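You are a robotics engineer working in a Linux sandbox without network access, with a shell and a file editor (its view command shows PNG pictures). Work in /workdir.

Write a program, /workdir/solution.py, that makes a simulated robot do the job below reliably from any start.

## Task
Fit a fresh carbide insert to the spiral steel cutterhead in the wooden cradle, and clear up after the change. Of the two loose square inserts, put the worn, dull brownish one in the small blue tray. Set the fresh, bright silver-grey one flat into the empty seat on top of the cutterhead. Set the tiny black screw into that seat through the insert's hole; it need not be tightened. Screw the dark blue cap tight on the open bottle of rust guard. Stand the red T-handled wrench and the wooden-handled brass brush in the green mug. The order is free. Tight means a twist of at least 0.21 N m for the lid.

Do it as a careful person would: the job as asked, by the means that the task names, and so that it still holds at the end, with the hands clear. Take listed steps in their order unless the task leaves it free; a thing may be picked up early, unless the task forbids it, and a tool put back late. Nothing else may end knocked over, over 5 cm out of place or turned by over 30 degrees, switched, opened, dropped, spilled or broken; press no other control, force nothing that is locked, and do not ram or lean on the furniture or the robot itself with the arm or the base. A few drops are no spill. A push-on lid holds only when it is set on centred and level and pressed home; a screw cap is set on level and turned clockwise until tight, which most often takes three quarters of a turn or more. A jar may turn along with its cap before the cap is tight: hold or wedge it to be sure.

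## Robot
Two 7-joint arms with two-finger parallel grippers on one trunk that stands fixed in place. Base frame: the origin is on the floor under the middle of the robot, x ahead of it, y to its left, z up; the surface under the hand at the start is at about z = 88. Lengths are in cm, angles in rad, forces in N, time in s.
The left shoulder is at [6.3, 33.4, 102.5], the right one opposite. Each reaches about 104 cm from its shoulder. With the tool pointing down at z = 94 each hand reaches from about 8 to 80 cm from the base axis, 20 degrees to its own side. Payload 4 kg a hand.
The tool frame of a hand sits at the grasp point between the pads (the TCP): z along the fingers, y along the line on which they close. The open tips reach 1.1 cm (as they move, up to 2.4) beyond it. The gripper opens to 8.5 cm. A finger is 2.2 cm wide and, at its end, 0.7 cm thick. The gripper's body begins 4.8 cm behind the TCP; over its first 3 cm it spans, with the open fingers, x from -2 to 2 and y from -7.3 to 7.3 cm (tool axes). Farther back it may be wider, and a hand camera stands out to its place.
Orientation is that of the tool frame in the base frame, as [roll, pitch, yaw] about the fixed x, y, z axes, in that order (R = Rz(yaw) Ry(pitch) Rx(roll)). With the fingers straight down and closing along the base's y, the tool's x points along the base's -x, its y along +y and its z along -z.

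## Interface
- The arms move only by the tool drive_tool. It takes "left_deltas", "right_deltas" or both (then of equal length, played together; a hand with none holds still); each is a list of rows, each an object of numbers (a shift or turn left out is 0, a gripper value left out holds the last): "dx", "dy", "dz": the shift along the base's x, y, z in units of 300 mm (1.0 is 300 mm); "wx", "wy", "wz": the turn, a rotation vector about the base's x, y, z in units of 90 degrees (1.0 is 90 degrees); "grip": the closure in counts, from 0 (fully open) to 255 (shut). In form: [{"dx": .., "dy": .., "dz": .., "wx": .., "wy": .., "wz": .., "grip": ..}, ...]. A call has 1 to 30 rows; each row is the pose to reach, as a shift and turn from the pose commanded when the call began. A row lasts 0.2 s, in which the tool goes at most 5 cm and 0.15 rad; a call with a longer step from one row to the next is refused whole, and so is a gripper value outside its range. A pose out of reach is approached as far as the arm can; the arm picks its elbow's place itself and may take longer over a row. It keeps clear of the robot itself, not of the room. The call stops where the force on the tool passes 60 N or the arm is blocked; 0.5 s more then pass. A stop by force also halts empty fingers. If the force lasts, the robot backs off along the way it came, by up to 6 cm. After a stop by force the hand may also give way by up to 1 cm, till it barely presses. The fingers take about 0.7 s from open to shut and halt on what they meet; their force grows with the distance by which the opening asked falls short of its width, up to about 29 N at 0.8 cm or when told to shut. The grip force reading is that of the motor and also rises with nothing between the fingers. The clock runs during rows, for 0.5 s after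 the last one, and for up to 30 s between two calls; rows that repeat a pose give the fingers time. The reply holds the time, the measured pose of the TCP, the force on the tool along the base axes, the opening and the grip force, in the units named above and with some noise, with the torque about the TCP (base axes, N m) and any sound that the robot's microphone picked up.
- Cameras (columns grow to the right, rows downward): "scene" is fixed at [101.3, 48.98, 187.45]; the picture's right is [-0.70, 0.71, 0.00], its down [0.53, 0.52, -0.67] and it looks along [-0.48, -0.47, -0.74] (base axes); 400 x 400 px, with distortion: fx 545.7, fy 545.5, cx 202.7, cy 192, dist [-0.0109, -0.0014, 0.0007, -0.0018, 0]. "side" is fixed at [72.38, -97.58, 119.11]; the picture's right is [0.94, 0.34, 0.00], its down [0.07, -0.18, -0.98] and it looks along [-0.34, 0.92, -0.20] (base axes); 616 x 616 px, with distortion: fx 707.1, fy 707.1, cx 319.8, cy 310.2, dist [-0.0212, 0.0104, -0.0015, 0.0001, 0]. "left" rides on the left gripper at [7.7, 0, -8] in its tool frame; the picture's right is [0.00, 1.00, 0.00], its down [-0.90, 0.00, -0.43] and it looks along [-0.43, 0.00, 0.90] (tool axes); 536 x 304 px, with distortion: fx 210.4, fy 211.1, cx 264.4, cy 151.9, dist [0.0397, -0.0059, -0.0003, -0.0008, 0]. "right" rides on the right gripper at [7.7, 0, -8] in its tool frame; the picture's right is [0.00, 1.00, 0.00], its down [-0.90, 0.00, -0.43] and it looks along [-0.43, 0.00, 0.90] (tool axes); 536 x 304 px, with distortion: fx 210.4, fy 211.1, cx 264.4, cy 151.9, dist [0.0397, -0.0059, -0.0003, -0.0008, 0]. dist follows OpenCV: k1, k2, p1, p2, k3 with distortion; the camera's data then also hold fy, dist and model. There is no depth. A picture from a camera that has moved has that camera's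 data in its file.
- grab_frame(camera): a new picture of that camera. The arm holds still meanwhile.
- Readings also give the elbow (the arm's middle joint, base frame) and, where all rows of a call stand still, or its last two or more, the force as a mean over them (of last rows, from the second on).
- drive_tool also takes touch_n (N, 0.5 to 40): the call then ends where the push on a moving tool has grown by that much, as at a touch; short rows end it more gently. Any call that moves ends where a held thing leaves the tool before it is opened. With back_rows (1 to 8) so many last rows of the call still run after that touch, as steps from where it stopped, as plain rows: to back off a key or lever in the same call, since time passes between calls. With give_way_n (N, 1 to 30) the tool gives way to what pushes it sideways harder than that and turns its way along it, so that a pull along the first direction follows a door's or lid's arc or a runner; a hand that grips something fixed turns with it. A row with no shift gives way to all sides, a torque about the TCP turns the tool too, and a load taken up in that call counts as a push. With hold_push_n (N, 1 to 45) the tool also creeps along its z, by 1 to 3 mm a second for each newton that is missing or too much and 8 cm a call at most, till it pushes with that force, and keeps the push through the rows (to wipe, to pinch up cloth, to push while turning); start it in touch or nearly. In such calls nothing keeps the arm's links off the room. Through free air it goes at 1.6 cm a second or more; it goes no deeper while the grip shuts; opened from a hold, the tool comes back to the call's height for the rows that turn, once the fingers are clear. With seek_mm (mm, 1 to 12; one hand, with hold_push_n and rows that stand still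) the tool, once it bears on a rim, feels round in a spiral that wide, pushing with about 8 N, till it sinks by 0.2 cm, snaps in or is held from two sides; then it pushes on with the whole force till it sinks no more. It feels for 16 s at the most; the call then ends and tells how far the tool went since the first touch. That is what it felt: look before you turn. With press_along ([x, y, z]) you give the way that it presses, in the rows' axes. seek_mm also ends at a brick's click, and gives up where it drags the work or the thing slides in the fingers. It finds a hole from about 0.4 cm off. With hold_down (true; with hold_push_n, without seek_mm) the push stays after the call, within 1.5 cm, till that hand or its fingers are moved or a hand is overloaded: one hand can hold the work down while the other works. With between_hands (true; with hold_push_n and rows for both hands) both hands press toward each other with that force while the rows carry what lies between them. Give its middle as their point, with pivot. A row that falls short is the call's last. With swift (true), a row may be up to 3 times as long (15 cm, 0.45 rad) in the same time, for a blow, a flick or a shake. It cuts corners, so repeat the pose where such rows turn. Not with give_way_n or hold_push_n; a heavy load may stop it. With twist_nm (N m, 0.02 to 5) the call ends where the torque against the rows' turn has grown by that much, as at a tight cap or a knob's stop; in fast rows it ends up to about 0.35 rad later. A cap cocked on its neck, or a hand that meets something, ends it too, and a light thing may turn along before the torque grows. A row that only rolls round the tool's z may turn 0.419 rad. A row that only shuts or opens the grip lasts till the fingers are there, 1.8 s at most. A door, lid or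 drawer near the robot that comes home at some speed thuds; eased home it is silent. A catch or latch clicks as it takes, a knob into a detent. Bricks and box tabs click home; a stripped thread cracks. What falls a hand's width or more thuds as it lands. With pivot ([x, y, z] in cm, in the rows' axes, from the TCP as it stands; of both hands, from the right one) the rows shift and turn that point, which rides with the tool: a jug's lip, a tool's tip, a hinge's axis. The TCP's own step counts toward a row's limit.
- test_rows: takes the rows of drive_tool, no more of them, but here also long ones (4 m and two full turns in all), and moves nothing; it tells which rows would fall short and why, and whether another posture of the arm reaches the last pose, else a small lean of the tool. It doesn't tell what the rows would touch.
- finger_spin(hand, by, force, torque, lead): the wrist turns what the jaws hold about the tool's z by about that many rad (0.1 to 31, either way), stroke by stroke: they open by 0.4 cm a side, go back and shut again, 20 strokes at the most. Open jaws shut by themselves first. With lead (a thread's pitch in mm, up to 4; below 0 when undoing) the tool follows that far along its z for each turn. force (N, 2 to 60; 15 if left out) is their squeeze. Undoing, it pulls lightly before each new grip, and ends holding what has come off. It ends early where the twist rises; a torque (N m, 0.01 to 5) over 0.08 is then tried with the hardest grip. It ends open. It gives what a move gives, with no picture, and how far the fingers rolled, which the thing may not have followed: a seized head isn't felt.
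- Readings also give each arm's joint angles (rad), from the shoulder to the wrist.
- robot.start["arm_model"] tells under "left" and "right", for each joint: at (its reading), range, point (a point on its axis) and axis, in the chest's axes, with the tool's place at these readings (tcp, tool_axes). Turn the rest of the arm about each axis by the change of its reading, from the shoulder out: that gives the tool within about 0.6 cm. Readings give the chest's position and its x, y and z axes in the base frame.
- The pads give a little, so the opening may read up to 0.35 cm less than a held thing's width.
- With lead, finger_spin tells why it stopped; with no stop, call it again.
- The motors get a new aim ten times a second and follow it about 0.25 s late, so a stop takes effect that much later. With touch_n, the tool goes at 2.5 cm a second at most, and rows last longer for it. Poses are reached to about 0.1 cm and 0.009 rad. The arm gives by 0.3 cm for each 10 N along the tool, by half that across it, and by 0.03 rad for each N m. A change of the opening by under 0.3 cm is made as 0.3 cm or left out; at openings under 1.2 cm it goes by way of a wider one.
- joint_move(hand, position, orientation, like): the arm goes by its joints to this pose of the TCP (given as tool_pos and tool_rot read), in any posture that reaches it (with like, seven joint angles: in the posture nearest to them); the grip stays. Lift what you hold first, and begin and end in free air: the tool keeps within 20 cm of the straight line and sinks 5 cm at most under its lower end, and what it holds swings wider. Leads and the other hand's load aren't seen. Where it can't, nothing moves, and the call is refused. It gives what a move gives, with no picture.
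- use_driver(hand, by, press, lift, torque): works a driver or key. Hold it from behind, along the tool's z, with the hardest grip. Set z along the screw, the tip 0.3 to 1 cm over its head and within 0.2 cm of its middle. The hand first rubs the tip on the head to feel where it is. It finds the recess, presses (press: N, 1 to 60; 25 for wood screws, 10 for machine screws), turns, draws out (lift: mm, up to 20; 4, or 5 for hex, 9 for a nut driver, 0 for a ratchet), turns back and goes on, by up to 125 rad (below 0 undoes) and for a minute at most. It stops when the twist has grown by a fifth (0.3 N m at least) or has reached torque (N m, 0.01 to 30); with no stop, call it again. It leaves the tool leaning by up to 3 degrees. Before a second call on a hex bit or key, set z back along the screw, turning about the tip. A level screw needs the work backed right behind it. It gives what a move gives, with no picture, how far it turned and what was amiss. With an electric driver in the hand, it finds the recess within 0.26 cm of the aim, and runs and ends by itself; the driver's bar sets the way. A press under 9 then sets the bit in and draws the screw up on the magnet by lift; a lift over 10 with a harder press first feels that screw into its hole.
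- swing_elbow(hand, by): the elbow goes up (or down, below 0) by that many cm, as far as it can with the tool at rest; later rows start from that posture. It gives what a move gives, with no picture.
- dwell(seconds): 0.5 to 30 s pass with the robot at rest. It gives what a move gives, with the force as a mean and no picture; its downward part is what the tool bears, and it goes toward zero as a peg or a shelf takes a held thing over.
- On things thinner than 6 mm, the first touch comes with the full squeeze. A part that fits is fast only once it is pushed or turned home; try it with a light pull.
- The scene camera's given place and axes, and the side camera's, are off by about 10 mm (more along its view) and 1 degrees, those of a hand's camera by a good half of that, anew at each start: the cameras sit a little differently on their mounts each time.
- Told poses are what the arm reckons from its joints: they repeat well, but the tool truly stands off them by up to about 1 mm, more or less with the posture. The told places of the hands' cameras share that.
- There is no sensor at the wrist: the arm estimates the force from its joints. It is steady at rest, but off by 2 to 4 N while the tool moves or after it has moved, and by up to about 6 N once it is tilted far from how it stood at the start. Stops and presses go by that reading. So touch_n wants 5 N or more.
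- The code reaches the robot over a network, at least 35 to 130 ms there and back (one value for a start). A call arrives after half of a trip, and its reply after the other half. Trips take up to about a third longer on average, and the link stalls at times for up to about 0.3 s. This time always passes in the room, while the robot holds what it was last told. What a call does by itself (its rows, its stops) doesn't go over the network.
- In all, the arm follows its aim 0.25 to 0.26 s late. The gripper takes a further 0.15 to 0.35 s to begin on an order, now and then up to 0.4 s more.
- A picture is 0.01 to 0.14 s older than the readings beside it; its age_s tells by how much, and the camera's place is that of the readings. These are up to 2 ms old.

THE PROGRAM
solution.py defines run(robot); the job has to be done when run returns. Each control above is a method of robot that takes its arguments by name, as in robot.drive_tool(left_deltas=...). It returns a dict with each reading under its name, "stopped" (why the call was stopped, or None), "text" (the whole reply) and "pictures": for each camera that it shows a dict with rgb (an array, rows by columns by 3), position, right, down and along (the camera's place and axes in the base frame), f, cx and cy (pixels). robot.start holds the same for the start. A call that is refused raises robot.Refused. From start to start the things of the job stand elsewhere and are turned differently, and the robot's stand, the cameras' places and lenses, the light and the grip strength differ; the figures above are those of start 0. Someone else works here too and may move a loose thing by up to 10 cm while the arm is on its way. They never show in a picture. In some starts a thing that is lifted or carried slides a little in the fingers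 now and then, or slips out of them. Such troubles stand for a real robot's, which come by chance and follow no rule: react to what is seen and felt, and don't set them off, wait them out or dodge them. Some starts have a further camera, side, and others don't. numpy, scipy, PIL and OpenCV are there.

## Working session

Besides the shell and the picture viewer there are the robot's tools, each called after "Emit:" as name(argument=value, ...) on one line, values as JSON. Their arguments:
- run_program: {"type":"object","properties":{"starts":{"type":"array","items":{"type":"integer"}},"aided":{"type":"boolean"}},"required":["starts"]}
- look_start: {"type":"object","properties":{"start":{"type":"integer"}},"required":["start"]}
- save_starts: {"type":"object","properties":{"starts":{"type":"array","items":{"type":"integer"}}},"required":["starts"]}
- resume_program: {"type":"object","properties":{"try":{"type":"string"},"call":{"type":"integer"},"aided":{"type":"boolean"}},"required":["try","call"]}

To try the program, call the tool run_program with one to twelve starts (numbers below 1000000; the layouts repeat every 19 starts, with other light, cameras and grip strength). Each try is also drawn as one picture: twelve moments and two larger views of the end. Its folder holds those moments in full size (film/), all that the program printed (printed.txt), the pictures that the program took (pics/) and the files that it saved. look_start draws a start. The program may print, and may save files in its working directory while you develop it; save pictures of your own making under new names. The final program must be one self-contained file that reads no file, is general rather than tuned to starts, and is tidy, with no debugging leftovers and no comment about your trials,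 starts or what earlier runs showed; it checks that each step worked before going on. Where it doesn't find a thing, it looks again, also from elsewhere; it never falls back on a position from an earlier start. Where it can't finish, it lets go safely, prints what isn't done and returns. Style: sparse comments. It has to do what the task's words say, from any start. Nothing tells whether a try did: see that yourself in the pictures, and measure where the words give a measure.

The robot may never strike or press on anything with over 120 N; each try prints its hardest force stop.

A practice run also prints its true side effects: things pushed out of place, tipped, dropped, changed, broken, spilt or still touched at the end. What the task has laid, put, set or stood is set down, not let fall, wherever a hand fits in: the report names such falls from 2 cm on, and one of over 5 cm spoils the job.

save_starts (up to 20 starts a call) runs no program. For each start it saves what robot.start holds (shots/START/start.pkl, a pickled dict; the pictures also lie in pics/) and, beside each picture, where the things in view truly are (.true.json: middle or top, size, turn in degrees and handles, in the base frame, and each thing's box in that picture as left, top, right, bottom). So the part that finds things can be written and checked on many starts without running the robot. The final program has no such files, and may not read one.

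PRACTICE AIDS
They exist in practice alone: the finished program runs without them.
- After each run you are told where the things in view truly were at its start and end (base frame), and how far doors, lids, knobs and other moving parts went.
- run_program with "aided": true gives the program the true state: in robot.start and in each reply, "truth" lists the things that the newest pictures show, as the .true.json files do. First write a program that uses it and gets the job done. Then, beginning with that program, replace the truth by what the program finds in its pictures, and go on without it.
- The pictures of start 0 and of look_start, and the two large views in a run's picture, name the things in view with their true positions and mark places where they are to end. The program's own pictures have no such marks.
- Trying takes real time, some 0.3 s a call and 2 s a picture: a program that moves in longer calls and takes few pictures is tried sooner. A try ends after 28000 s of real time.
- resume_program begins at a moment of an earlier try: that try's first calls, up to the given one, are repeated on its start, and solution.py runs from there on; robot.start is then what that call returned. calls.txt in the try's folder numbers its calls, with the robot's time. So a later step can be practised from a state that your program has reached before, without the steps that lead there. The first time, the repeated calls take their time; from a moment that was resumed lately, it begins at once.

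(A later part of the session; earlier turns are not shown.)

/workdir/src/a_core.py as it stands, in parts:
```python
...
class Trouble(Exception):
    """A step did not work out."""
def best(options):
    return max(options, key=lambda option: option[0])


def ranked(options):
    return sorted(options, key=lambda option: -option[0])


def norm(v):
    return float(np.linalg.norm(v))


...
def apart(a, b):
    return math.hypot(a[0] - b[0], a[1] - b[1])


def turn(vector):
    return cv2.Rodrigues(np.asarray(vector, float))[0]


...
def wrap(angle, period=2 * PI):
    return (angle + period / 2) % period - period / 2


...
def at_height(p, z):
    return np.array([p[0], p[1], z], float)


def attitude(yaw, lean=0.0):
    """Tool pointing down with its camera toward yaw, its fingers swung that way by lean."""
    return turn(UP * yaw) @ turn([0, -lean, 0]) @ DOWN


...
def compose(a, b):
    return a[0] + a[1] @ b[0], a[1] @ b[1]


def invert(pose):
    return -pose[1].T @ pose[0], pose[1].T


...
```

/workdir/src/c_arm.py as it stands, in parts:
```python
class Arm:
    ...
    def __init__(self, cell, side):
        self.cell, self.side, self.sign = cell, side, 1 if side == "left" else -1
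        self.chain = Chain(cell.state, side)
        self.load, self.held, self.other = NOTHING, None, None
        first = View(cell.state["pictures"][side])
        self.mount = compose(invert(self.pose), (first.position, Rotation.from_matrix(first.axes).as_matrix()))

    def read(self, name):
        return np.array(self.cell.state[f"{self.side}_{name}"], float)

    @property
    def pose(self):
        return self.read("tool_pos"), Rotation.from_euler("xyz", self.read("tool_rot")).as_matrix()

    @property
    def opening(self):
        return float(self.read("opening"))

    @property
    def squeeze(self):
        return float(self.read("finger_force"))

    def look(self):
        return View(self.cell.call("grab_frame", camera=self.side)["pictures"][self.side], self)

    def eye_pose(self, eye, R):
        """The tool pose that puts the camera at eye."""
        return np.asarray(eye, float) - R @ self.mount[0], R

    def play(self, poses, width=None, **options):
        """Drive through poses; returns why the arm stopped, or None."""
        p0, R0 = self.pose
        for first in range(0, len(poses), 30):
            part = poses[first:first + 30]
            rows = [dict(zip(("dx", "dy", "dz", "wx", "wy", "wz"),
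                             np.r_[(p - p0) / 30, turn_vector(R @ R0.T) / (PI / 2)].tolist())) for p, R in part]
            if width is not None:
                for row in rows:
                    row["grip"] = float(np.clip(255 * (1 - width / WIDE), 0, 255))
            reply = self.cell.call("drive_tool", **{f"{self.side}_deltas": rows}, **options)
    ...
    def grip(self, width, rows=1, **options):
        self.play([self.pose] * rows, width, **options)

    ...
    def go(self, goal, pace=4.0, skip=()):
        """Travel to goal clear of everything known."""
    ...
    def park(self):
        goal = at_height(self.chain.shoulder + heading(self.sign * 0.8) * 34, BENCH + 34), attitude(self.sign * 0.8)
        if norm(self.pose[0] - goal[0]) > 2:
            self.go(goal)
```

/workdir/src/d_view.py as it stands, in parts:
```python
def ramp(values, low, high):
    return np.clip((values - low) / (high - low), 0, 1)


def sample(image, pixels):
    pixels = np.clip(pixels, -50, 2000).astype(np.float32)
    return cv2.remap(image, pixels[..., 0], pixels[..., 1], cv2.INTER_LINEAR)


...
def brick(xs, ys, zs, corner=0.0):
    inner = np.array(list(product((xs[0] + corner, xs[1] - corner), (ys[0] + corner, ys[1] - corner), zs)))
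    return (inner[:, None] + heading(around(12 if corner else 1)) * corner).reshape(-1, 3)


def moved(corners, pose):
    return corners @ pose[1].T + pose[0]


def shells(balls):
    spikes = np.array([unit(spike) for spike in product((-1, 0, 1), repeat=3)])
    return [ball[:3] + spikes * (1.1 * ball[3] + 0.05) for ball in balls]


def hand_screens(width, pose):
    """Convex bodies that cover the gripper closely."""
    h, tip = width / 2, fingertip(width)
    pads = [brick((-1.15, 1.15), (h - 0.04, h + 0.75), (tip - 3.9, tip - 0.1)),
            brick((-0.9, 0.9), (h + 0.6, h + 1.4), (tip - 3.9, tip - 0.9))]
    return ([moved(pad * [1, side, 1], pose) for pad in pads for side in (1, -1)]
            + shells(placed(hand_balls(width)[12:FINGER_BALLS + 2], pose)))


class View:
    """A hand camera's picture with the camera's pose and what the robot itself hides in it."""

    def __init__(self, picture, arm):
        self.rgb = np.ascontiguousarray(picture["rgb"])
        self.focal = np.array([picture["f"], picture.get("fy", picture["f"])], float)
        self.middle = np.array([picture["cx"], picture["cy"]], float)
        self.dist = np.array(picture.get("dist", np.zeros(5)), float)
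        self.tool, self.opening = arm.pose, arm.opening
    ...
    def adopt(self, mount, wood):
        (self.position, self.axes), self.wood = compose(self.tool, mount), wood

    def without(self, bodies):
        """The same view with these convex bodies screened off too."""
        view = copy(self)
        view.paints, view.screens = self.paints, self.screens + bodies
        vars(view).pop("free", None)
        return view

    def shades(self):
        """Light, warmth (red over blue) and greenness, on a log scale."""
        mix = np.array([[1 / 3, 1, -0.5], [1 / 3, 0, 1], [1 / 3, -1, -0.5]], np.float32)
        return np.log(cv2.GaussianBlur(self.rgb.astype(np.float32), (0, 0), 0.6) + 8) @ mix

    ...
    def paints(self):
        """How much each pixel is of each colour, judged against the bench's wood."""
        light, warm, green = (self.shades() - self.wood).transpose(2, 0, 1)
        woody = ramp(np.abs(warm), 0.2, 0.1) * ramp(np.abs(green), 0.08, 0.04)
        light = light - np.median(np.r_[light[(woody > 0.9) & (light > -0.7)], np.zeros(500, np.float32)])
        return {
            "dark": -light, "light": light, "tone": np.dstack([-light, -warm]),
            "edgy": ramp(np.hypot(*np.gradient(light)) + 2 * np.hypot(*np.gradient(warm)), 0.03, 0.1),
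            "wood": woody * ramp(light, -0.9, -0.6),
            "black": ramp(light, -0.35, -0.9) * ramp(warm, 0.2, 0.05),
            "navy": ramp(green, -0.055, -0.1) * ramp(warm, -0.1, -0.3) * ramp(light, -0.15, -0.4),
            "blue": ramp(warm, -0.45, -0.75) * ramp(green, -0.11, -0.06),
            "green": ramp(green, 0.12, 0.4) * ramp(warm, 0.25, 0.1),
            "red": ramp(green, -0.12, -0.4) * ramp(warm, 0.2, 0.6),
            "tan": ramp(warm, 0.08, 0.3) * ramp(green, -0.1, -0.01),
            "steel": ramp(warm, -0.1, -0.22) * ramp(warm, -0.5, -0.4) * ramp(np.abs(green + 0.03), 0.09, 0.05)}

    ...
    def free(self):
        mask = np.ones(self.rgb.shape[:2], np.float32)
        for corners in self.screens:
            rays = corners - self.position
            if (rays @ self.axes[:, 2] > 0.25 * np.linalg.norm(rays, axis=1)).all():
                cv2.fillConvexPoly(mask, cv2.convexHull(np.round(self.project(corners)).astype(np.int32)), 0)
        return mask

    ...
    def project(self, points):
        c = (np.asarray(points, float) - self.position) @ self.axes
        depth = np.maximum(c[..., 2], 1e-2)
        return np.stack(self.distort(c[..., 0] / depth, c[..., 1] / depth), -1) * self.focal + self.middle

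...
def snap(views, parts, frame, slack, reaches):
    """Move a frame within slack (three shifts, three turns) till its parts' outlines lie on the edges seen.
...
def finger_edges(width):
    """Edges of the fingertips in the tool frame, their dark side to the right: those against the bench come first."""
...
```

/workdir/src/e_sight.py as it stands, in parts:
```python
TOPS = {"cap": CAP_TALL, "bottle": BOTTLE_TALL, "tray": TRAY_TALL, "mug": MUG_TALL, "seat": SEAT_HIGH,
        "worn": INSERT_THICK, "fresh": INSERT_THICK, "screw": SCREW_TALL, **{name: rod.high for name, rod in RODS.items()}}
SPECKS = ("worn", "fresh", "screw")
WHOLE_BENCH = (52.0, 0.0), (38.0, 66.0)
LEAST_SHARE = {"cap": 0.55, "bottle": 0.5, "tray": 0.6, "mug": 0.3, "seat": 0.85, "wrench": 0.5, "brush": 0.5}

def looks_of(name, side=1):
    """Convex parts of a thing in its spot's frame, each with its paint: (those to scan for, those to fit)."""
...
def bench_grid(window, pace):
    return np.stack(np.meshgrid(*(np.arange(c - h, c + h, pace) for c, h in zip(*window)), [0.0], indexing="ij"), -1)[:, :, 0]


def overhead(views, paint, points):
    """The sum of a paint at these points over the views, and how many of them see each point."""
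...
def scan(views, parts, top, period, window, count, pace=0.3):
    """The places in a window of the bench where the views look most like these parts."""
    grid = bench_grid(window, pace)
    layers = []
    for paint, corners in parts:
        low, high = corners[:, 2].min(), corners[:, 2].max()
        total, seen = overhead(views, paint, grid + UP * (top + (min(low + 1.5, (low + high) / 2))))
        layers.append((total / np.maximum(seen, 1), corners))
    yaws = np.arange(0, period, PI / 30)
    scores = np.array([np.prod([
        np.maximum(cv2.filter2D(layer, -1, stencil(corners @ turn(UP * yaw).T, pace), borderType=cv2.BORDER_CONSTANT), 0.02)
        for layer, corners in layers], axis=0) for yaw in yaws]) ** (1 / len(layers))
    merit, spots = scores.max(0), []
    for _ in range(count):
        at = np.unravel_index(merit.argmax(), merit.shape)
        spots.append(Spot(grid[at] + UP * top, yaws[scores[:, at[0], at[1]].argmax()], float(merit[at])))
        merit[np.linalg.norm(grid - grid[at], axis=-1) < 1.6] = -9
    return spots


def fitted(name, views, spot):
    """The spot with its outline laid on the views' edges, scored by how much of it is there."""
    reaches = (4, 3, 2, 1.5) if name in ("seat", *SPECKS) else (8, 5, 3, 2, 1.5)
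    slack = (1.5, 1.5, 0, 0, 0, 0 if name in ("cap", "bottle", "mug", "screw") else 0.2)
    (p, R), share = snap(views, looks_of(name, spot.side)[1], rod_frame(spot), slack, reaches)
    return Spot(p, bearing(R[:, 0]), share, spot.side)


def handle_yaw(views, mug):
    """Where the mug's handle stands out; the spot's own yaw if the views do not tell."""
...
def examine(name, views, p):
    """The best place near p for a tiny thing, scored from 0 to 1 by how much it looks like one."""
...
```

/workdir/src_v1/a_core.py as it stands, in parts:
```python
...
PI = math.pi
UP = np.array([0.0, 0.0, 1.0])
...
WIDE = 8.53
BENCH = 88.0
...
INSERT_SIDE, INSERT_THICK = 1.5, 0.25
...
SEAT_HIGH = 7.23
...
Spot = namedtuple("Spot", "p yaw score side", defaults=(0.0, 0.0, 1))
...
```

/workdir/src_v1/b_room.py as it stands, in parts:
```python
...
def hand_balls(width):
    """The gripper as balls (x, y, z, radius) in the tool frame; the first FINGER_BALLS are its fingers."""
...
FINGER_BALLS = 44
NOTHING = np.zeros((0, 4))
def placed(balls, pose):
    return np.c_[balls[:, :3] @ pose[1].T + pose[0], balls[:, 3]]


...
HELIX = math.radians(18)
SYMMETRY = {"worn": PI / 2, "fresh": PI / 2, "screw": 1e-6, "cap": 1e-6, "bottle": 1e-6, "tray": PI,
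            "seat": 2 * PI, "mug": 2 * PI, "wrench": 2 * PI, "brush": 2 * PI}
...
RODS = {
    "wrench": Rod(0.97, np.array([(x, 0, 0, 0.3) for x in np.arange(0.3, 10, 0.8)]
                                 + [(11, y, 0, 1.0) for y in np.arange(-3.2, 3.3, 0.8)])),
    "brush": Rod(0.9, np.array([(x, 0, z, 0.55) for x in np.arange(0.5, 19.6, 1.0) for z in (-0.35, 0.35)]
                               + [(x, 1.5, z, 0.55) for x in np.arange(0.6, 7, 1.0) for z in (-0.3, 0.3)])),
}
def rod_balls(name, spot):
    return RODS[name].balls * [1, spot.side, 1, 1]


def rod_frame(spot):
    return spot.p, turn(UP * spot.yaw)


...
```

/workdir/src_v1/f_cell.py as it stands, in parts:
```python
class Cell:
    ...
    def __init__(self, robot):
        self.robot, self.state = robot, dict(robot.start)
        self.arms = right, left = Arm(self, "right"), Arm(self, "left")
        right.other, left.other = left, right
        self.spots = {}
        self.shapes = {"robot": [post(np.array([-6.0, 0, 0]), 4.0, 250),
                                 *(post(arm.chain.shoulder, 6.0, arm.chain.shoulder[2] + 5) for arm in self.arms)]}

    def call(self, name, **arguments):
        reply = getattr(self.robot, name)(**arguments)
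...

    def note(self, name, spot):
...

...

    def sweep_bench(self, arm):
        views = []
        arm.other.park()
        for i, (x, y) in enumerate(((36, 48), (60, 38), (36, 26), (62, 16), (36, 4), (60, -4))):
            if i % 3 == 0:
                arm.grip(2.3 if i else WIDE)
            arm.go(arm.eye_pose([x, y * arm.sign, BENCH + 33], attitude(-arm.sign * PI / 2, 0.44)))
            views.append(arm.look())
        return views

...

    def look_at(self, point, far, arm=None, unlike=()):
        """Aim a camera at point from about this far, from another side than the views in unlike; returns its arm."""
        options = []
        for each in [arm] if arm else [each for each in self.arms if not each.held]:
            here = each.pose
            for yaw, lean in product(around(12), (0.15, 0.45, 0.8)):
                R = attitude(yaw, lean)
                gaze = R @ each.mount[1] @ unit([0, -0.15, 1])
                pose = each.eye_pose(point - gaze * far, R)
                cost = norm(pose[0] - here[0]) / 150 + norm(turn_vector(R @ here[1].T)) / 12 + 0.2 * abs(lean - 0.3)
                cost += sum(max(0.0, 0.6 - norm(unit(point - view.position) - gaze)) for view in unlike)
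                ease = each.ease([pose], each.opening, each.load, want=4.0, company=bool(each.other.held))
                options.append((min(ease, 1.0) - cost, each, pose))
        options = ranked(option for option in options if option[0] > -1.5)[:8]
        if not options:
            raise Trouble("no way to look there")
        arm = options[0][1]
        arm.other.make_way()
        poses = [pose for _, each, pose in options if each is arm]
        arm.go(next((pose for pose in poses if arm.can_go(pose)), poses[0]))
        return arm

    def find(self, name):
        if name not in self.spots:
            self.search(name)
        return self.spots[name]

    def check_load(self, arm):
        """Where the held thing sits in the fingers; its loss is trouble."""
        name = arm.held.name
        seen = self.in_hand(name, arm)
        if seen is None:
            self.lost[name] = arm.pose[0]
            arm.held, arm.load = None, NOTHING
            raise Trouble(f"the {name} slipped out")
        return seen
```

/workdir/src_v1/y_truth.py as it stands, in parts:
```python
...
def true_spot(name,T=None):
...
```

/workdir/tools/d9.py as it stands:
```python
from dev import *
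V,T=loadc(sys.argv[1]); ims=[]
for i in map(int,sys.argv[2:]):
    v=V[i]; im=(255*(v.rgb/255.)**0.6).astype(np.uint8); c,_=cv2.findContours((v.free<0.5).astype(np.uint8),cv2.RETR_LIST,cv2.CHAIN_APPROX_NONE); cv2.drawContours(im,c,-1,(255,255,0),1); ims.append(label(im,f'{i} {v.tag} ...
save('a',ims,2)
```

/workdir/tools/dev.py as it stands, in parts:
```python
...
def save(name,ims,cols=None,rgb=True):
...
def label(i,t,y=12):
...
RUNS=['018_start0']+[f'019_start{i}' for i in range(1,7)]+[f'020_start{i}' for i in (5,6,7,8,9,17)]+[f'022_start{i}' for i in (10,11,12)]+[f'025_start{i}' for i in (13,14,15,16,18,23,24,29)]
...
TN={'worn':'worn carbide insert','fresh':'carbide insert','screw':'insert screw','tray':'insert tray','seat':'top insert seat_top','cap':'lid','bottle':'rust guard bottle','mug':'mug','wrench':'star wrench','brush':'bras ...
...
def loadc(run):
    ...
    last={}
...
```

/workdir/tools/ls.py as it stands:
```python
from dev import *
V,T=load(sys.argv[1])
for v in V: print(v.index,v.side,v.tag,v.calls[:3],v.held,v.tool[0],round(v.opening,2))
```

View /workdir/view/a.png

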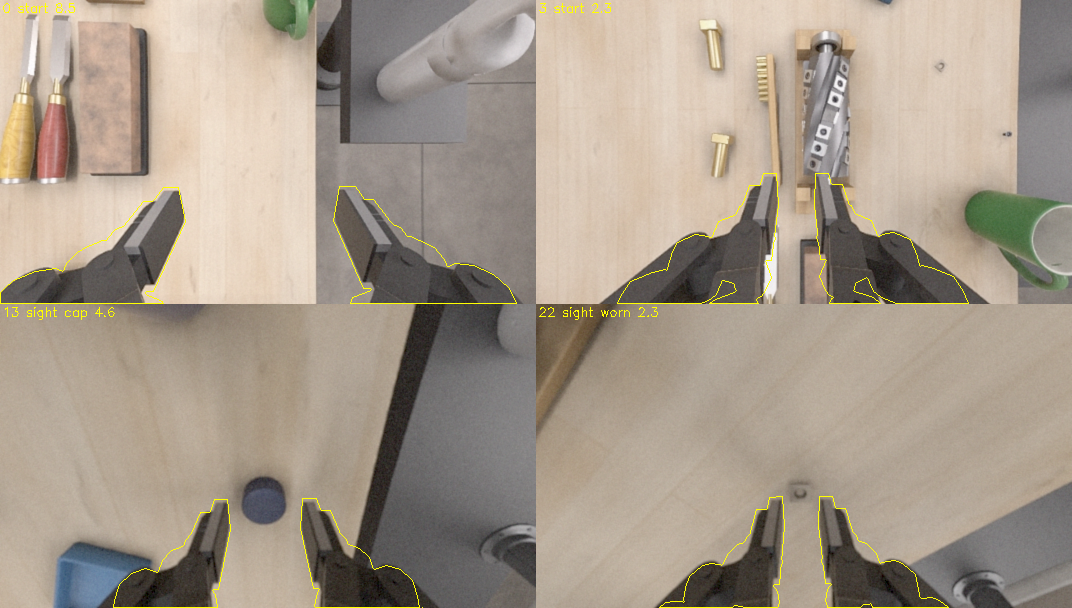

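```bash
cd /workdir; python3 - <<'E'
s=open('src/d_view.py').read()
a=s.index('    pads = [brick((-1.15'); b=s.index('class View')
s=s[:a]+'''    links = hand_balls(width)[:FINGER_BALLS:4]
    bodies = [brick((-1.15, 1.15), (h - 0.04, h + 0.75), (tip - 3.9, tip - 0.1)),
              brick((-0.9, 0.9), (h + 0.6, h + 1.4), (tip - 3.9, tip - 0.9)),
              np.vstack(shells(links[3:7])), np.vstack(shells(links[5:] + [0.2, 0, 0, 0.1]))]
    return [moved(body * [1, side, 1], pose) for body in bodies for side in (1, -1)]


'''+s[b:]
s=s.replace("> 0.25 * np.linalg.norm(rays, axis=1)).all()","> 0.1 * np.linalg.norm(rays, axis=1)).all()")
open('src/d_view.py','w').write(s)
E
cd tools; python3 d9.py 020_start17 0 3 13 22
```

```text
(no output)
```

View /workdir/view/a.png

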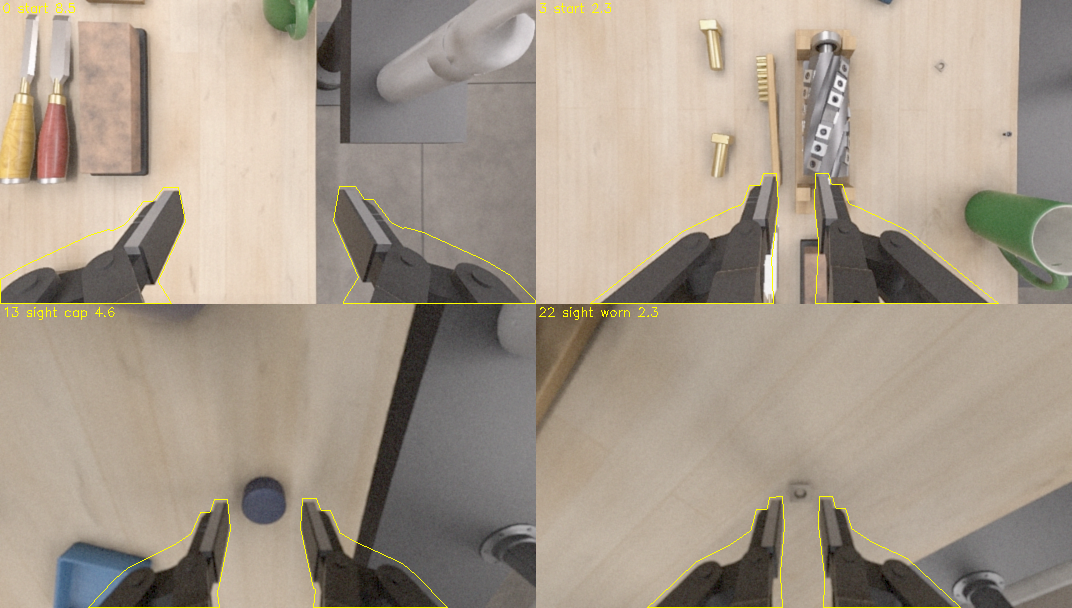

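```bash
cd /workdir; python3 - <<'E'
s=open('src/e_sight.py').read()
s+='''

def recognise(views, p, names=SPECKS):
    """Which of the tiny things lies near p: (name, spot)."""
    guesses = [(name, examine(name, views, p)) for name in names]
    spots = [(name, guess.score, fitted(name, views, guess)) for name, guess in guesses if guess.score > 0.2]
    options = [(merit * spot.score, name, spot) for name, merit, spot in spots if spot.score > 0.62]
    merit, name, spot = best(options or [(0.0, None, Spot(p))])
    return name, spot._replace(score=merit)


def sightings(name, views, window, count):
    """The places in a window of the bench where the views show a thing, each with its merit."""
    if name in SPECKS:
        guesses = scan(views, looks_of(name)[0], BENCH + INSERT_THICK, 1e-6, window, 4 * count)
        return [(spot.score, spot) for kind, spot in (recognise(views, guess.p) for guess in guesses)
                if kind == name and spot.score > LEAST_SHARE[name]]
    found, period = [], {"seat": PI, "mug": 1e-6}.get(name, SYMMETRY[name])
    for side in (1, -1) if name == "brush" else (1,):
        for guess in scan(views, looks_of(name, side)[0], BENCH + TOPS[name], period, window, count):
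            spot = fitted(name, views, guess._replace(side=side, yaw=wrap(guess.yaw, period)))
            if spot.score > LEAST_SHARE[name]:
                found.append((guess.score * spot.score, spot))
    return found


def bodies_of(name, frame, side=1, margin=0.3):
    """Convex bodies that cover a thing."""
    return [moved(np.vstack(shells(np.c_[corners, np.full(len(corners), margin)])), frame)
            for _, corners in looks_of(name, side)[1]]


def carve(views, pace=0.5):
    """Distance to all that stands on the bench and is not of its wood in any view."""
    grid = bench_grid(WHOLE_BENCH, pace)
    layers = [overhead(views, "wood", grid + UP * (BENCH + 0.7 + pace * level)) for level in range(7)]
    solid = np.logical_and.accumulate([(seen > 1.5) & (wood < 0.5) for wood, seen in layers])
    solid = np.array([cv2.morphologyEx(layer.astype(np.uint8), cv2.MORPH_OPEN, np.ones((3, 3))) for layer in solid])
    field = distance_transform_edt(np.pad(solid, ((0, 30), (0, 0), (0, 0))) == 0) * pace - pace / 2
    origin = grid[0, 0] + UP * (BENCH + 0.7)

    def distance(points):
        cells = np.moveaxis((points - origin)[..., [2, 0, 1]] / pace, -1, 0).reshape(3, -1)
        return map_coordinates(field, cells, order=1, mode="nearest").reshape(points.shape[:-1])
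    return distance
'''
s=s.replace('''LEAST_SHARE = {"cap": 0.55, "bottle": 0.5, "tray": 0.6, "mug": 0.3, "seat": 0.85, "wrench": 0.5, "brush": 0.5}''','''LEAST_SHARE = {"cap": 0.55, "bottle": 0.5, "tray": 0.6, "mug": 0.3, "seat": 0.85, "wrench": 0.5, "brush": 0.5,
               "worn": 0.4, "fresh": 0.4, "screw": 0.5}''')
open('src/e_sight.py','w').write(s)
E
cd tools; cat > d1.py <<'E'
from dev import *
names=list(TN); A={n:[] for n in names}; ims=[]
for r in RUNS[int(sys.argv[1])::2]:
    V,T=loadc(r); S=V[:12]; bodies=[]
    for n in names:
        t=time.time(); tr=true_spot(n,V[11].truth); out=ranked(sightings(n,S,WHOLE_BENCH,8))
        if not out: print('  miss',r,n,tr.p); continue
        m,f=out[0]
        if n=='mug': f=f._replace(yaw=handle_yaw(S,f))
        o=[x[0] for x in out if apart(x[1].p,tr.p)>2 or x[1].side!=tr.side]
        A[n].append((m,f.score,apart(f.p,tr.p),abs(np.degrees(wrap(f.yaw-tr.yaw,SYMMETRY[n]))),(o or [0])[0]/m,time.time()-t))
        if A[n][-1][2]>0.45 and n!='wrench' or A[n][-1][3]>8: print('  ',r,n,np.round(A[n][-1],2))
        if n!='seat': bodies+=bodies_of(n,rod_frame(f),f.side)
    t=time.time(); D=carve([v.without(bodies) for v in S]); g=bench_grid(WHOLE_BENCH,0.4)
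    h=sum((D(g+UP*(BENCH+z))<0.05)*1.0 for z in (0.7,1.7,2.7,3.7))
    tot=sum(sample(v.rgb.astype(np.float32),v.project(g+UP*BENCH))*sample(v.free,v.project(g+UP*BENCH))[...,None] for v in S)/(overhead(S,'wood',g+UP*BENCH)[1][...,None]+1e-3)
    im=tot.copy(); im[h>0]=im[h>0]*0.5+np.array([[0,0,255],[0,255,0],[255,255,0],[255,0,0]])[h[h>0].astype(int)-1]*0.5
    ims.append(label(im[::-1,::-1].astype(np.uint8),r))
save('c'+sys.argv[1],ims,3)
np.set_printoptions(precision=2)
for n,a in A.items(): a=np.array(a); print(n,'min',a.min(0)[:2],'max',a.max(0)[2:])
E
python3 d1.py 0 >o1.txt & python3 d1.py 1 > o2.txt; wait; cat o1.txt o2.txt
```

```text
  miss 025_start13 seat [52.94  7.   95.23]
  miss 025_start18 screw [25.4 20.3 88.8]
worn min [0.71 0.71] max [0.13 3.91 0.83 1.69]
fresh min [0.5 0.5] max [0.2  1.79 0.   1.61]
screw min [0.82 0.82] max [0.15 0.   0.   1.61]
tray min [0.47 0.84] max [0.07 0.56 0.   0.59]
seat min [0.25 0.91] max [0.08 0.17 0.   2.27]
cap min [0.32 0.68] max [0.17 0.   0.   0.7 ]
bottle min [0.3  0.71] max [0.21 0.   0.   1.23]
mug min [0.14 0.47] max [0.29 5.   0.   0.88]
wrench min [0.27 0.69] max [0.79 2.11 0.21 1.3 ]
brush min [0.17 0.62] max [0.18 0.37 0.87 3.19]
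worn min [0.45 0.45] max [0.2  7.2  0.89 1.78]
fresh min [0.89 0.89] max [0.22 1.56 0.   1.56]
screw min [0.8 0.8] max [0.18 0.   0.   1.42]
tray min [0.49 0.82] max [0.19 0.64 0.   0.6 ]
seat min [0.21 0.9 ] max [0.19 0.81 0.   2.24]
cap min [0.42 0.75] max [0.18 0.   0.   0.68]
bottle min [0.27 0.71] max [0.2  0.   0.   1.23]
mug min [0.15 0.41] max [0.31 4.   0.   0.85]
wrench min [0.25 0.64] max [0.34 1.77 0.49 1.33]
brush min [0.21 0.61] max [0.29 0.17 0.8  3.24]
```

View /workdir/view/c0.png

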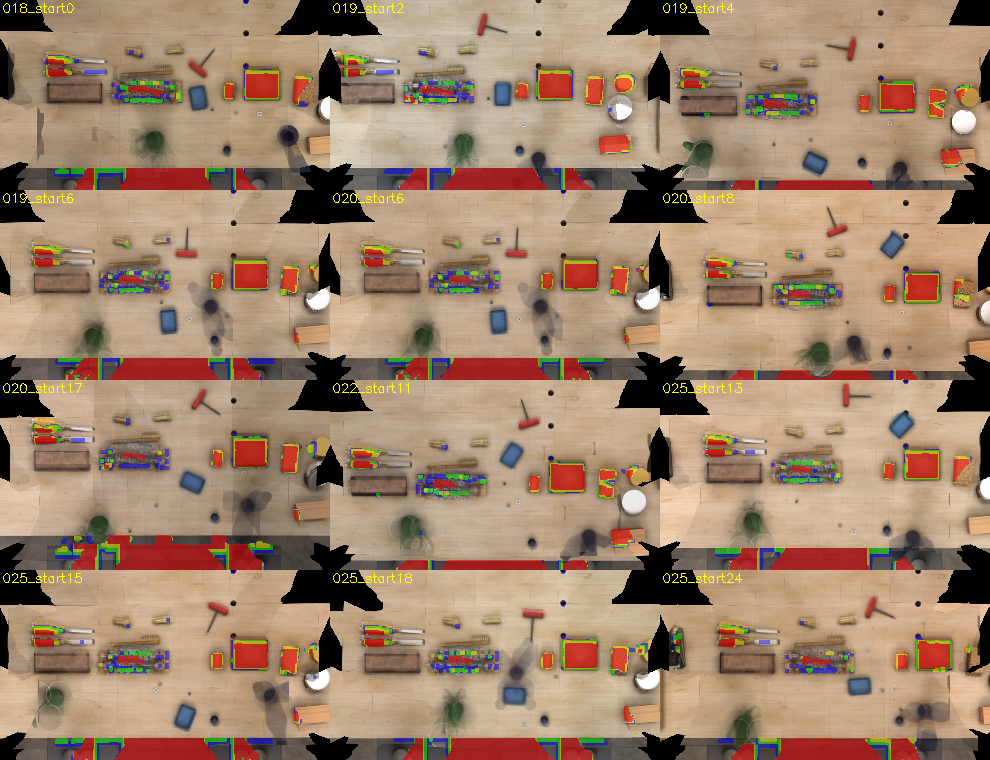

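```bash
cd /workdir/tools; cat > d10.py <<'E'
from dev import *
ims=[]
for r in ['018_start0','019_start4','020_start17','025_start24']:
    V,T=loadc(r); S=V[:12]; tr=V[11].truth; bodies=[]
    for n in TN:
        f=true_spot(n,tr)
        if n!='seat': bodies+=bodies_of(n,rod_frame(f),f.side)
    if r=='018_start0':
        for k,t in tr.items():
            if k not in TN.values() and 'size' in t: print(k,t.get('centre'),t['size'],t.get('foot_top_z'))
    S=[v.without(bodies) for v in S]; g=bench_grid(WHOLE_BENCH,0.4)
    for v in S:
        light=v.paints['light']; warm=-v.paints['tone'][...,1]; green=v.shades()[...,2]-v.wood[2]
        v.paints['w2']=ramp(np.abs(warm),0.16,0.08)*ramp(np.abs(green),0.05,0.025)*ramp(light,-0.55,-0.35)*(1-cv2.dilate(v.paints['edgy'].astype(np.float32),np.ones((3,3))))
    for pn in ('wood','w2'):
        w,n=overhead(S,pn,g+UP*(BENCH+0.7)); ims.append(label(np.dstack([(255*np.where(n>0.5,w/(n+1e-3),0.5))]*3)[::-1,::-1].astype(np.uint8),r+pn))
    ims.append(np.dstack([255*np.clip(w,0,1)]*3)[::-1,::-1])
save('a',ims,3)
E
python3 d10.py
```

```text
mug_top None [5.1, 5.1] None
helical cutterhead [52.9, 8.0, 92.3] [25.0, 6.6, 6.5] [89.1, 95.6]
cutterhead cradle [52.9, 7.0, 90.3] [28.0, 8.4, 4.6] [88.0, 92.6]
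polishing block [53.4, -26.0, 89.6] [7.0, 5.0, 3.2] [88.0, 91.2]
walnut panel [55.9, -39.0, 88.9] [14.0, 12.0, 1.8] [88.0, 89.8]
bench dog [68.4, 11.9, 89.1] [2.5, 2.5, 6.4] [87.7, 90.6]
sanding block [53.4, -55.0, 89.5] [11.0, 6.2, 3.0] [88.0, 91.0]
wax tin lid [45.4, -65.0, 91.6] [8.8, 8.7, 1.0] [91.1, 92.1]
waterstone [52.4, 36.0, 89.8] [22.0, 8.0, 3.6] [88.0, 91.6]
bench chisel [65.5, 35.4, 89.1] [3.1, 25.0, 3.1] [86.7, 91.5]
beech blank [32.4, -63.0, 90.0] [12.0, 6.0, 4.0] [88.0, 92.0]
wax tin [45.4, -65.0, 89.9] [8.9, 8.9, 3.8] [88.0, 91.8]
pine board [41.5, 74.0, 89.4] [9.0, 30.0, 2.8] [88.0, 90.8]
low-angle block plane [58.4, 63.5, 90.6] [5.0, 16.0, 5.2] [88.0, 93.2]
beeswax puck [56.4, -67.0, 89.1] [7.2, 7.2, 2.2] [88.0, 90.2]
```

View /workdir/view/a.png

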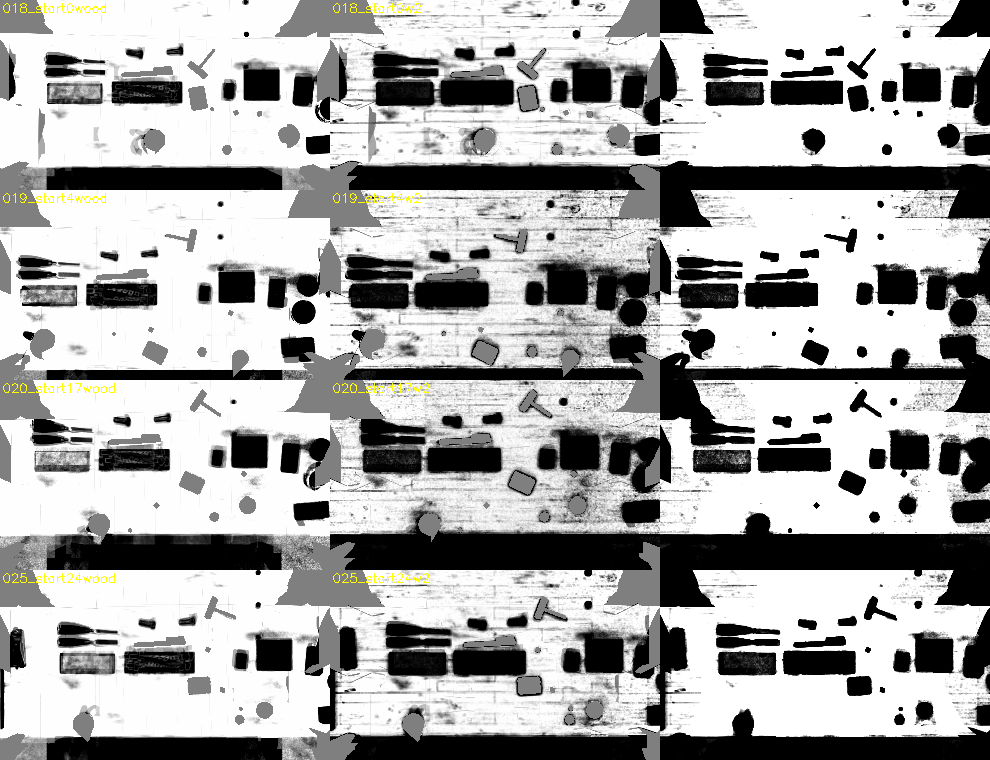

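```bash
cd /workdir; python3 - <<'E'
s=open('src/d_view.py').read()
a=s.index('        woody = ramp('); b=s.index('            "black":')
s=s[:a]+'''        woody = ramp(np.abs(warm), 0.17, 0.09) * ramp(np.abs(green), 0.055, 0.03)
        light = light - np.median(np.r_[light[(woody > 0.8) & (light > -0.7)], np.zeros(500, np.float32)])
        edgy = ramp(np.hypot(*np.gradient(light)) + 2 * np.hypot(*np.gradient(warm)), 0.03, 0.1)
        return {
            "dark": -light, "light": light, "tone": np.dstack([-light, -warm]), "edgy": edgy,
            "wood": woody * ramp(light, -0.55, -0.35) * ramp(cv2.GaussianBlur(edgy, (0, 0), 1.0), 0.6, 0.3),
'''+s[b:]
open('src/d_view.py','w').write(s)
s=open('src/e_sight.py').read()
s=s.replace("(seen > 1.5) & (wood < 0.5)","(seen > 0.9) & (wood < 0.3 + 0.05 * seen)")
open('src/e_sight.py','w').write(s)
E
cd tools; python3 d1.py 0 >o1.txt & python3 d1.py 1 > o2.txt; wait; grep -h "^ " o1.txt o2.txt; cat > d11.py <<'E'
from g2 import *
V,T=loadc('025_start13'); S=V[:12]; tr=true_spot('seat',V[11].truth); print(tr)
for g in scan(S,looks_of('seat')[0],BENCH+TOPS['seat'],PI,WHOLE_BENCH,8): f=fitted('seat',S,g); print(g.p,round(g.yaw,2),round(g.score,2),f.p,round(f.score,2))
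print(scan(S,looks_of('seat')[0],BENCH+TOPS['seat'],PI,(tr.p[:2],(1,1)),1), fitted('seat',S,tr))
E
python3 d11.py
```

```text
  miss 025_start13 seat [52.94  7.   95.23]
  miss 025_start18 screw [25.4 20.3 88.8]
Spot(p=array([52.94,  7.  , 95.23]), yaw=-0.3141592653589793, score=0.0, side=1)
[25.1  30.9  95.23] 0.0 0.22 [25.009 30.96  95.23 ] 0.6
[25.1  22.2  95.23] 0.0 0.22 [25.101 21.991 95.23 ] 0.55
[25.1  40.8  95.23] 0.0 0.22 [25.153 40.492 95.23 ] 0.56
[25.1  20.4  95.23] 0.0 0.22 [25.083 20.375 95.23 ] 0.67
[25.1  28.5  95.23] 0.0 0.22 [24.983 28.517 95.23 ] 0.59
[25.1  24.6  95.23] 0.0 0.22 [25.058 24.64  95.23 ] 0.66
[25.1  18.3  95.23] 0.0 0.21 [25.086 18.384 95.23 ] 0.7
[25.1  32.7  95.23] 0.0 0.21 [25.109 32.862 95.23 ] 0.58
[Spot(p=array([52.24,  7.8 , 95.23]), yaw=np.float64(0.7330382858376183), score=0.03665604069828987, side=1)] Spot(p=array([52.951,  7.056, 95.23 ]), yaw=-0.3133509429062761, score=0.9735973597359736, side=1)
```

View /workdir/view/c1.png

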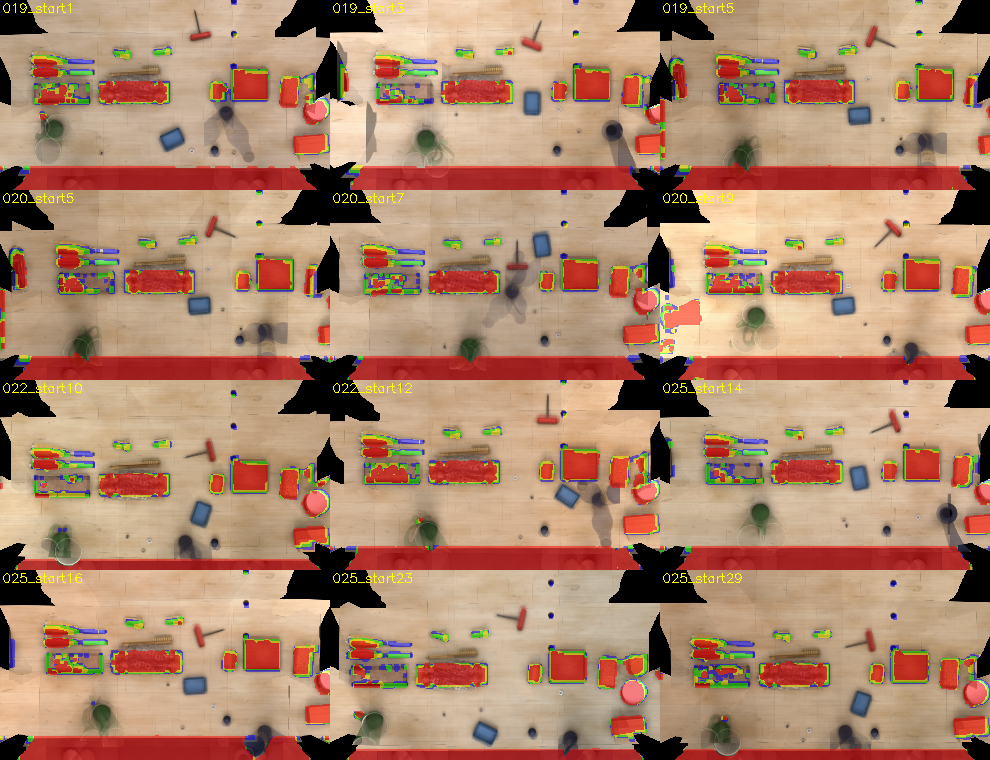

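```bash
cd /workdir; python3 - <<'E'
s=open('src/e_sight.py').read()
a=s.index('    grid = bench_grid(window, pace)\n    layers = []'); b=s.index('    for paint, corners in parts:\n        low')
s=s[:a]+'''    border = max(np.linalg.norm(corners[:, :2], axis=1).max() for _, corners in parts) + 1.5
    grid, layers = bench_grid((window[0], np.add(window[1], border)), pace), []
'''+s[b:]
s=s.replace("    merit, spots = scores.max(0), []\n","    merit, spots = np.where((np.abs(grid[..., :2] - window[0]) <= window[1]).all(-1), scores.max(0), -9), []\n")
open('src/e_sight.py','w').write(s)
E
cd tools; cat > d7.py <<'E'
from dev import *
P=looks_of('seat')[0]; body=P[0][1]; H=looks_of('seat')[1]; helix=turn(UP*HELIX).T
top=brick((-2.2,2.2),(-7.3,7.3),(-0.8,-0.8))@helix
OP={'a':P,'b':P+[('edgy',top)],'c':[('edgy',top),('steel',body)]+H[1:5],'d':[('edgy',top),('edgy',body),('steel',body)]+H[1:5],'e':[('edgy',top),('edgy',top),('steel',body),('steel',body)]+H}
res={k:[] for k in OP}
for r in RUNS[int(sys.argv[1])::2]:
    V,T=loadc(r); S=V[:12]; tr=true_spot('seat',V[11].truth)
    for k,parts in OP.items():
        C=scan(S,parts,BENCH+SEAT_HIGH,PI,WHOLE_BENCH,8)
        i=[j for j,c in enumerate(C) if apart(c.p,tr.p)<0.8]; o=[c.score for c in C if apart(c.p,tr.p)>1]; f=[c.score for c in C if apart(c.p,tr.p)>9]
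        res[k].append((i[0] if i else 9,C[i[0]].score if i else 0,apart(C[i[0]].p,tr.p) if i else 0,(o[0] if o else 0)/(C[i[0]].score if i else 0.01),(f[0] if f else 0)/(C[i[0]].score if i else 0.01)))
for k,a in res.items(): a=np.array(a); print(k,a.min(0),np.median(a,0),a.max(0))
E
python3 d7.py 0 >o1.txt & python3 d7.py 1 > o2.txt; wait; cat o1.txt o2.txt
```

```text
a [0.    0.279 0.033 0.441 0.411] [0.    0.356 0.113 0.622 0.622] [0.    0.458 0.234 0.867 0.867]
b [0.    0.192 0.033 0.637 0.608] [0.    0.236 0.113 0.828 0.828] [7.    0.293 0.234 1.13  1.13 ]
c [0.    0.223 0.033 0.667 0.607] [0.    0.244 0.112 0.737 0.736] [0.    0.276 0.234 0.914 0.914]
d [0.    0.    0.    0.896 0.847] [0.5   0.17  0.112 1.017 0.986] [ 9.     0.19   0.234 19.13  19.13 ]
e [0.    0.178 0.033 0.641 0.603] [0.    0.209 0.112 0.72  0.705] [0.    0.244 0.234 0.867 0.867]
a [0.    0.262 0.033 0.395 0.386] [0.    0.323 0.112 0.583 0.568] [0.    0.47  0.161 0.798 0.798]
b [0.    0.182 0.033 0.589 0.589] [0.    0.217 0.112 0.799 0.778] [7.    0.3   0.161 1.043 1.043]
c [0.    0.221 0.033 0.704 0.619] [0.    0.235 0.112 0.75  0.731] [0.    0.284 0.268 0.836 0.836]
d [0.    0.157 0.033 0.929 0.879] [1.    0.166 0.112 1.017 1.004] [4.    0.194 0.268 1.197 1.197]
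e [0.    0.167 0.033 0.572 0.536] [0.    0.197 0.112 0.759 0.712] [0.    0.24  0.161 0.907 0.838]
```

```bash
cd /workdir; python3 - <<'E'
s=open('src/e_sight.py').read()
s=s.replace("1e-6, window, 4 * count)","1e-6, window, 3 * count)")
s=s.replace('''def fitted(name, views, spot):
    """The spot with its outline laid on the views' edges, scored by how much of it is there."""
''','''def fitted(name, views, spot):
    """The spot with its outline laid on the views' edges, scored by how much of it is there."""
''')
open('src/e_sight.py','w').write(s)

s=open('src/c_arm.py').read()
a=s.index('        self.load, self.held, self.other'); b=s.index('    def read(self')
s=s[:a]+'''        self.held = self.grasp = self.other = self.wood = None
        first = cell.state["pictures"][side]
        axes = Rotation.from_matrix(np.array([first["right"], first["down"], first["along"]], float).T).as_matrix()
        self.mount = compose(invert(self.pose), (np.array(first["position"], float), axes))

'''+s[b:]
s=s.replace('''    def look(self):
        return View(self.cell.call("grab_frame", camera=self.side)["pictures"][self.side], self)
''','''    @property
    def load(self):
        return placed(rod_balls(self.held.name, self.held.spot), self.grasp) if self.held and self.held.name in RODS else NOTHING

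    def look(self):
        return View(self.cell.call("grab_frame", camera=self.side)["pictures"][self.side], self)

    def calibrate(self, views):
        """Learn the colour of the bench, and the camera's true place from how it sees the open fingers."""
        shades = np.vstack([view.shades()[:190:3, 150:390:3].reshape(-1, 3) for view in views])
        self.wood = np.median(shades[shades[:, 0] > np.median(shades[:, 0]) - 0.15], 0)
        own = copy(views[0])
        brightest = np.max([view.rgb.mean(2) for view in views if abs(view.opening - own.opening) < 0.2], 0).astype(np.float32)
        (own.position, own.axes), own.paints, own.free = self.mount, {"dark": -brightest / 100}, np.ones_like(brightest)
        edges = [("dark", edge) for edge in finger_edges(own.opening)]
        frame, _ = snap([own], edges[:6], (np.zeros(3), np.eye(3)), (1, 1, 1, 0, 0, 0), (24, 20, 16, 10, 6, 4))
        frame, share = snap([own], edges, frame, (3, 3, 3, 0.05, 0.05, 0.05), (3, 2, 1.5, 1.5, 1.5))
        if share > 0.7:
            self.mount = compose(invert(frame), self.mount)
        for view in views:
            view.adopt(self.mount, self.wood)
''')
open('src/c_arm.py','w').write(s)

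s=open('src/f_cell.py').read()
a=s.index('    def sweep_bench'); b=s.index('    def look_at')
s=s[:a]+'''    def sweep_bench(self, arm, shift):
        views = []
        arm.other.park()
        for i, (x, y) in enumerate(((36, 48), (60, 38), (36, 26), (62, 16), (36, 4), (60, -4))):
            if i % 3 == 0:
                arm.grip(2.3 if i else WIDE)
            eye = np.array([x, y * arm.sign, BENCH + 33]) + shift
            arm.go(arm.eye_pose(eye, attitude(-arm.sign * PI / 2, 0.44)))
            views.append(arm.look())
        if arm.wood is None:
            arm.calibrate(views)
        return views

    def survey(self, names):
        """Look over the whole bench, each time from other places."""
        shift = np.array([(0, 0, 0), (-10, 5, 0), (-5, -6, -2)][self.surveys % 3])
        self.surveys += 1
        views = [view for arm in self.arms[::-1] for view in self.sweep_bench(arm, shift)]
        for name in names:
            self.locate(name, views, WHOLE_BENCH, 12)
        if "clutter" not in self.shapes:
            loose = [body for name, spot in self.spots.items() if name != "seat"
                     for body in bodies_of(name, rod_frame(spot), spot.side)]
            self.shapes["clutter"] = [carve([view.without(loose) for view in views])]

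    def locate(self, name, views, window, count):
        """Note where the views show a thing in this window of the bench; None if they do not."""
        others = [other for other in self.spots if other != name]
        found = [(merit, spot) for merit, spot in sightings(name, views, window, count)
                 if self.distance(spot.p - UP * 0.1, only=("robot", *others)) > 0]
        if not found:
            return None
        spot = best(found)[1]
        return self.note(name, spot._replace(yaw=handle_yaw(views, spot)) if name == "mug" else spot)

    def glance(self, arm):
        """A view with whatever the hands hold screened off."""
        return arm.look().without([body for each in self.arms if each.held for body in bodies_of(
            each.held.name, compose(each.pose, each.grasp), each.held.spot.side, 0.1)])

    def sight(self, name, arm):
        """See from where the arm stands whether a thing is still in its place or near it."""
        views, known = [self.glance(arm)], self.find(name)
        spot = recognise(views, known.p, [name])[1] if name in SPECKS else fitted(name, views, known)
        if spot.score > LEAST_SHARE[name] and apart(spot.p, known.p) < 1.2:
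            return self.note(name, spot)
        spot = self.locate(name, views, (known.p[:2], (12, 12)), 4)
        if spot is None:
            self.last[name] = self.spots.pop(name).p
        return spot

'''+s[b:]
a=s.index('    def find(self')
s=s[:a]+'''    def find(self, name):
        """Where a thing is; one that is lost is looked for round its last place, then all over the bench."""
        if name in self.last and name not in self.spots:
            views, place = [], at_height(self.last[name], BENCH + TOPS[name] / 2)
            for far in (30, 26, 34):
                views.append(self.glance(self.look_at(place, far + TOPS[name] / 2, unlike=views)))
                if len(views) > 1 and self.locate(name, views, (place[:2], (16, 16)), 6):
                    break
        if name not in self.spots and not any(arm.held for arm in self.arms):
            self.survey([name])
        if name not in self.spots:
            raise Trouble(f"the {name} is nowhere to be seen")
        return self.spots[name]

    def check_load(self, arm):
        """Measure where the held thing sits in the fingers; its loss is trouble."""
        name, rod = arm.held.name, arm.held.name in RODS
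        slack, reaches = ((1.5, 0.1, 0.5, 0, 0.2, 0), (12, 8, 5, 3, 2)) if rod else ((0.3, 0.03, 0, 0, 0, 0), (5, 3, 2, 1.5))
        frame, share = snap([arm.look()], looks_of(name, arm.held.spot.side)[1], compose(arm.pose, arm.grasp), slack, reaches)
        if not (arm.squeeze > 0.6 or share > 0.75 if name in SPECKS else arm.opening > 0.25):
            self.last[name], arm.held = arm.pose[0], None
            raise Trouble(f"the {name} slipped out")
        if share > 0.6:
            arm.grasp = compose(invert(arm.pose), frame)
'''
s=s.replace('''        self.spots = {}
''','''        self.spots, self.last, self.surveys = {}, {}, 0
''')
open('src/f_cell.py','w').write(s)
E
cd tools; python3 ls.py 025_start14 | cut -c1-130 | sed -n '13,80p' | awk '{print $1,$2,$3,$4,$5,$6,$7}' | column -c 200
```

```text
bash: column: command not found
```

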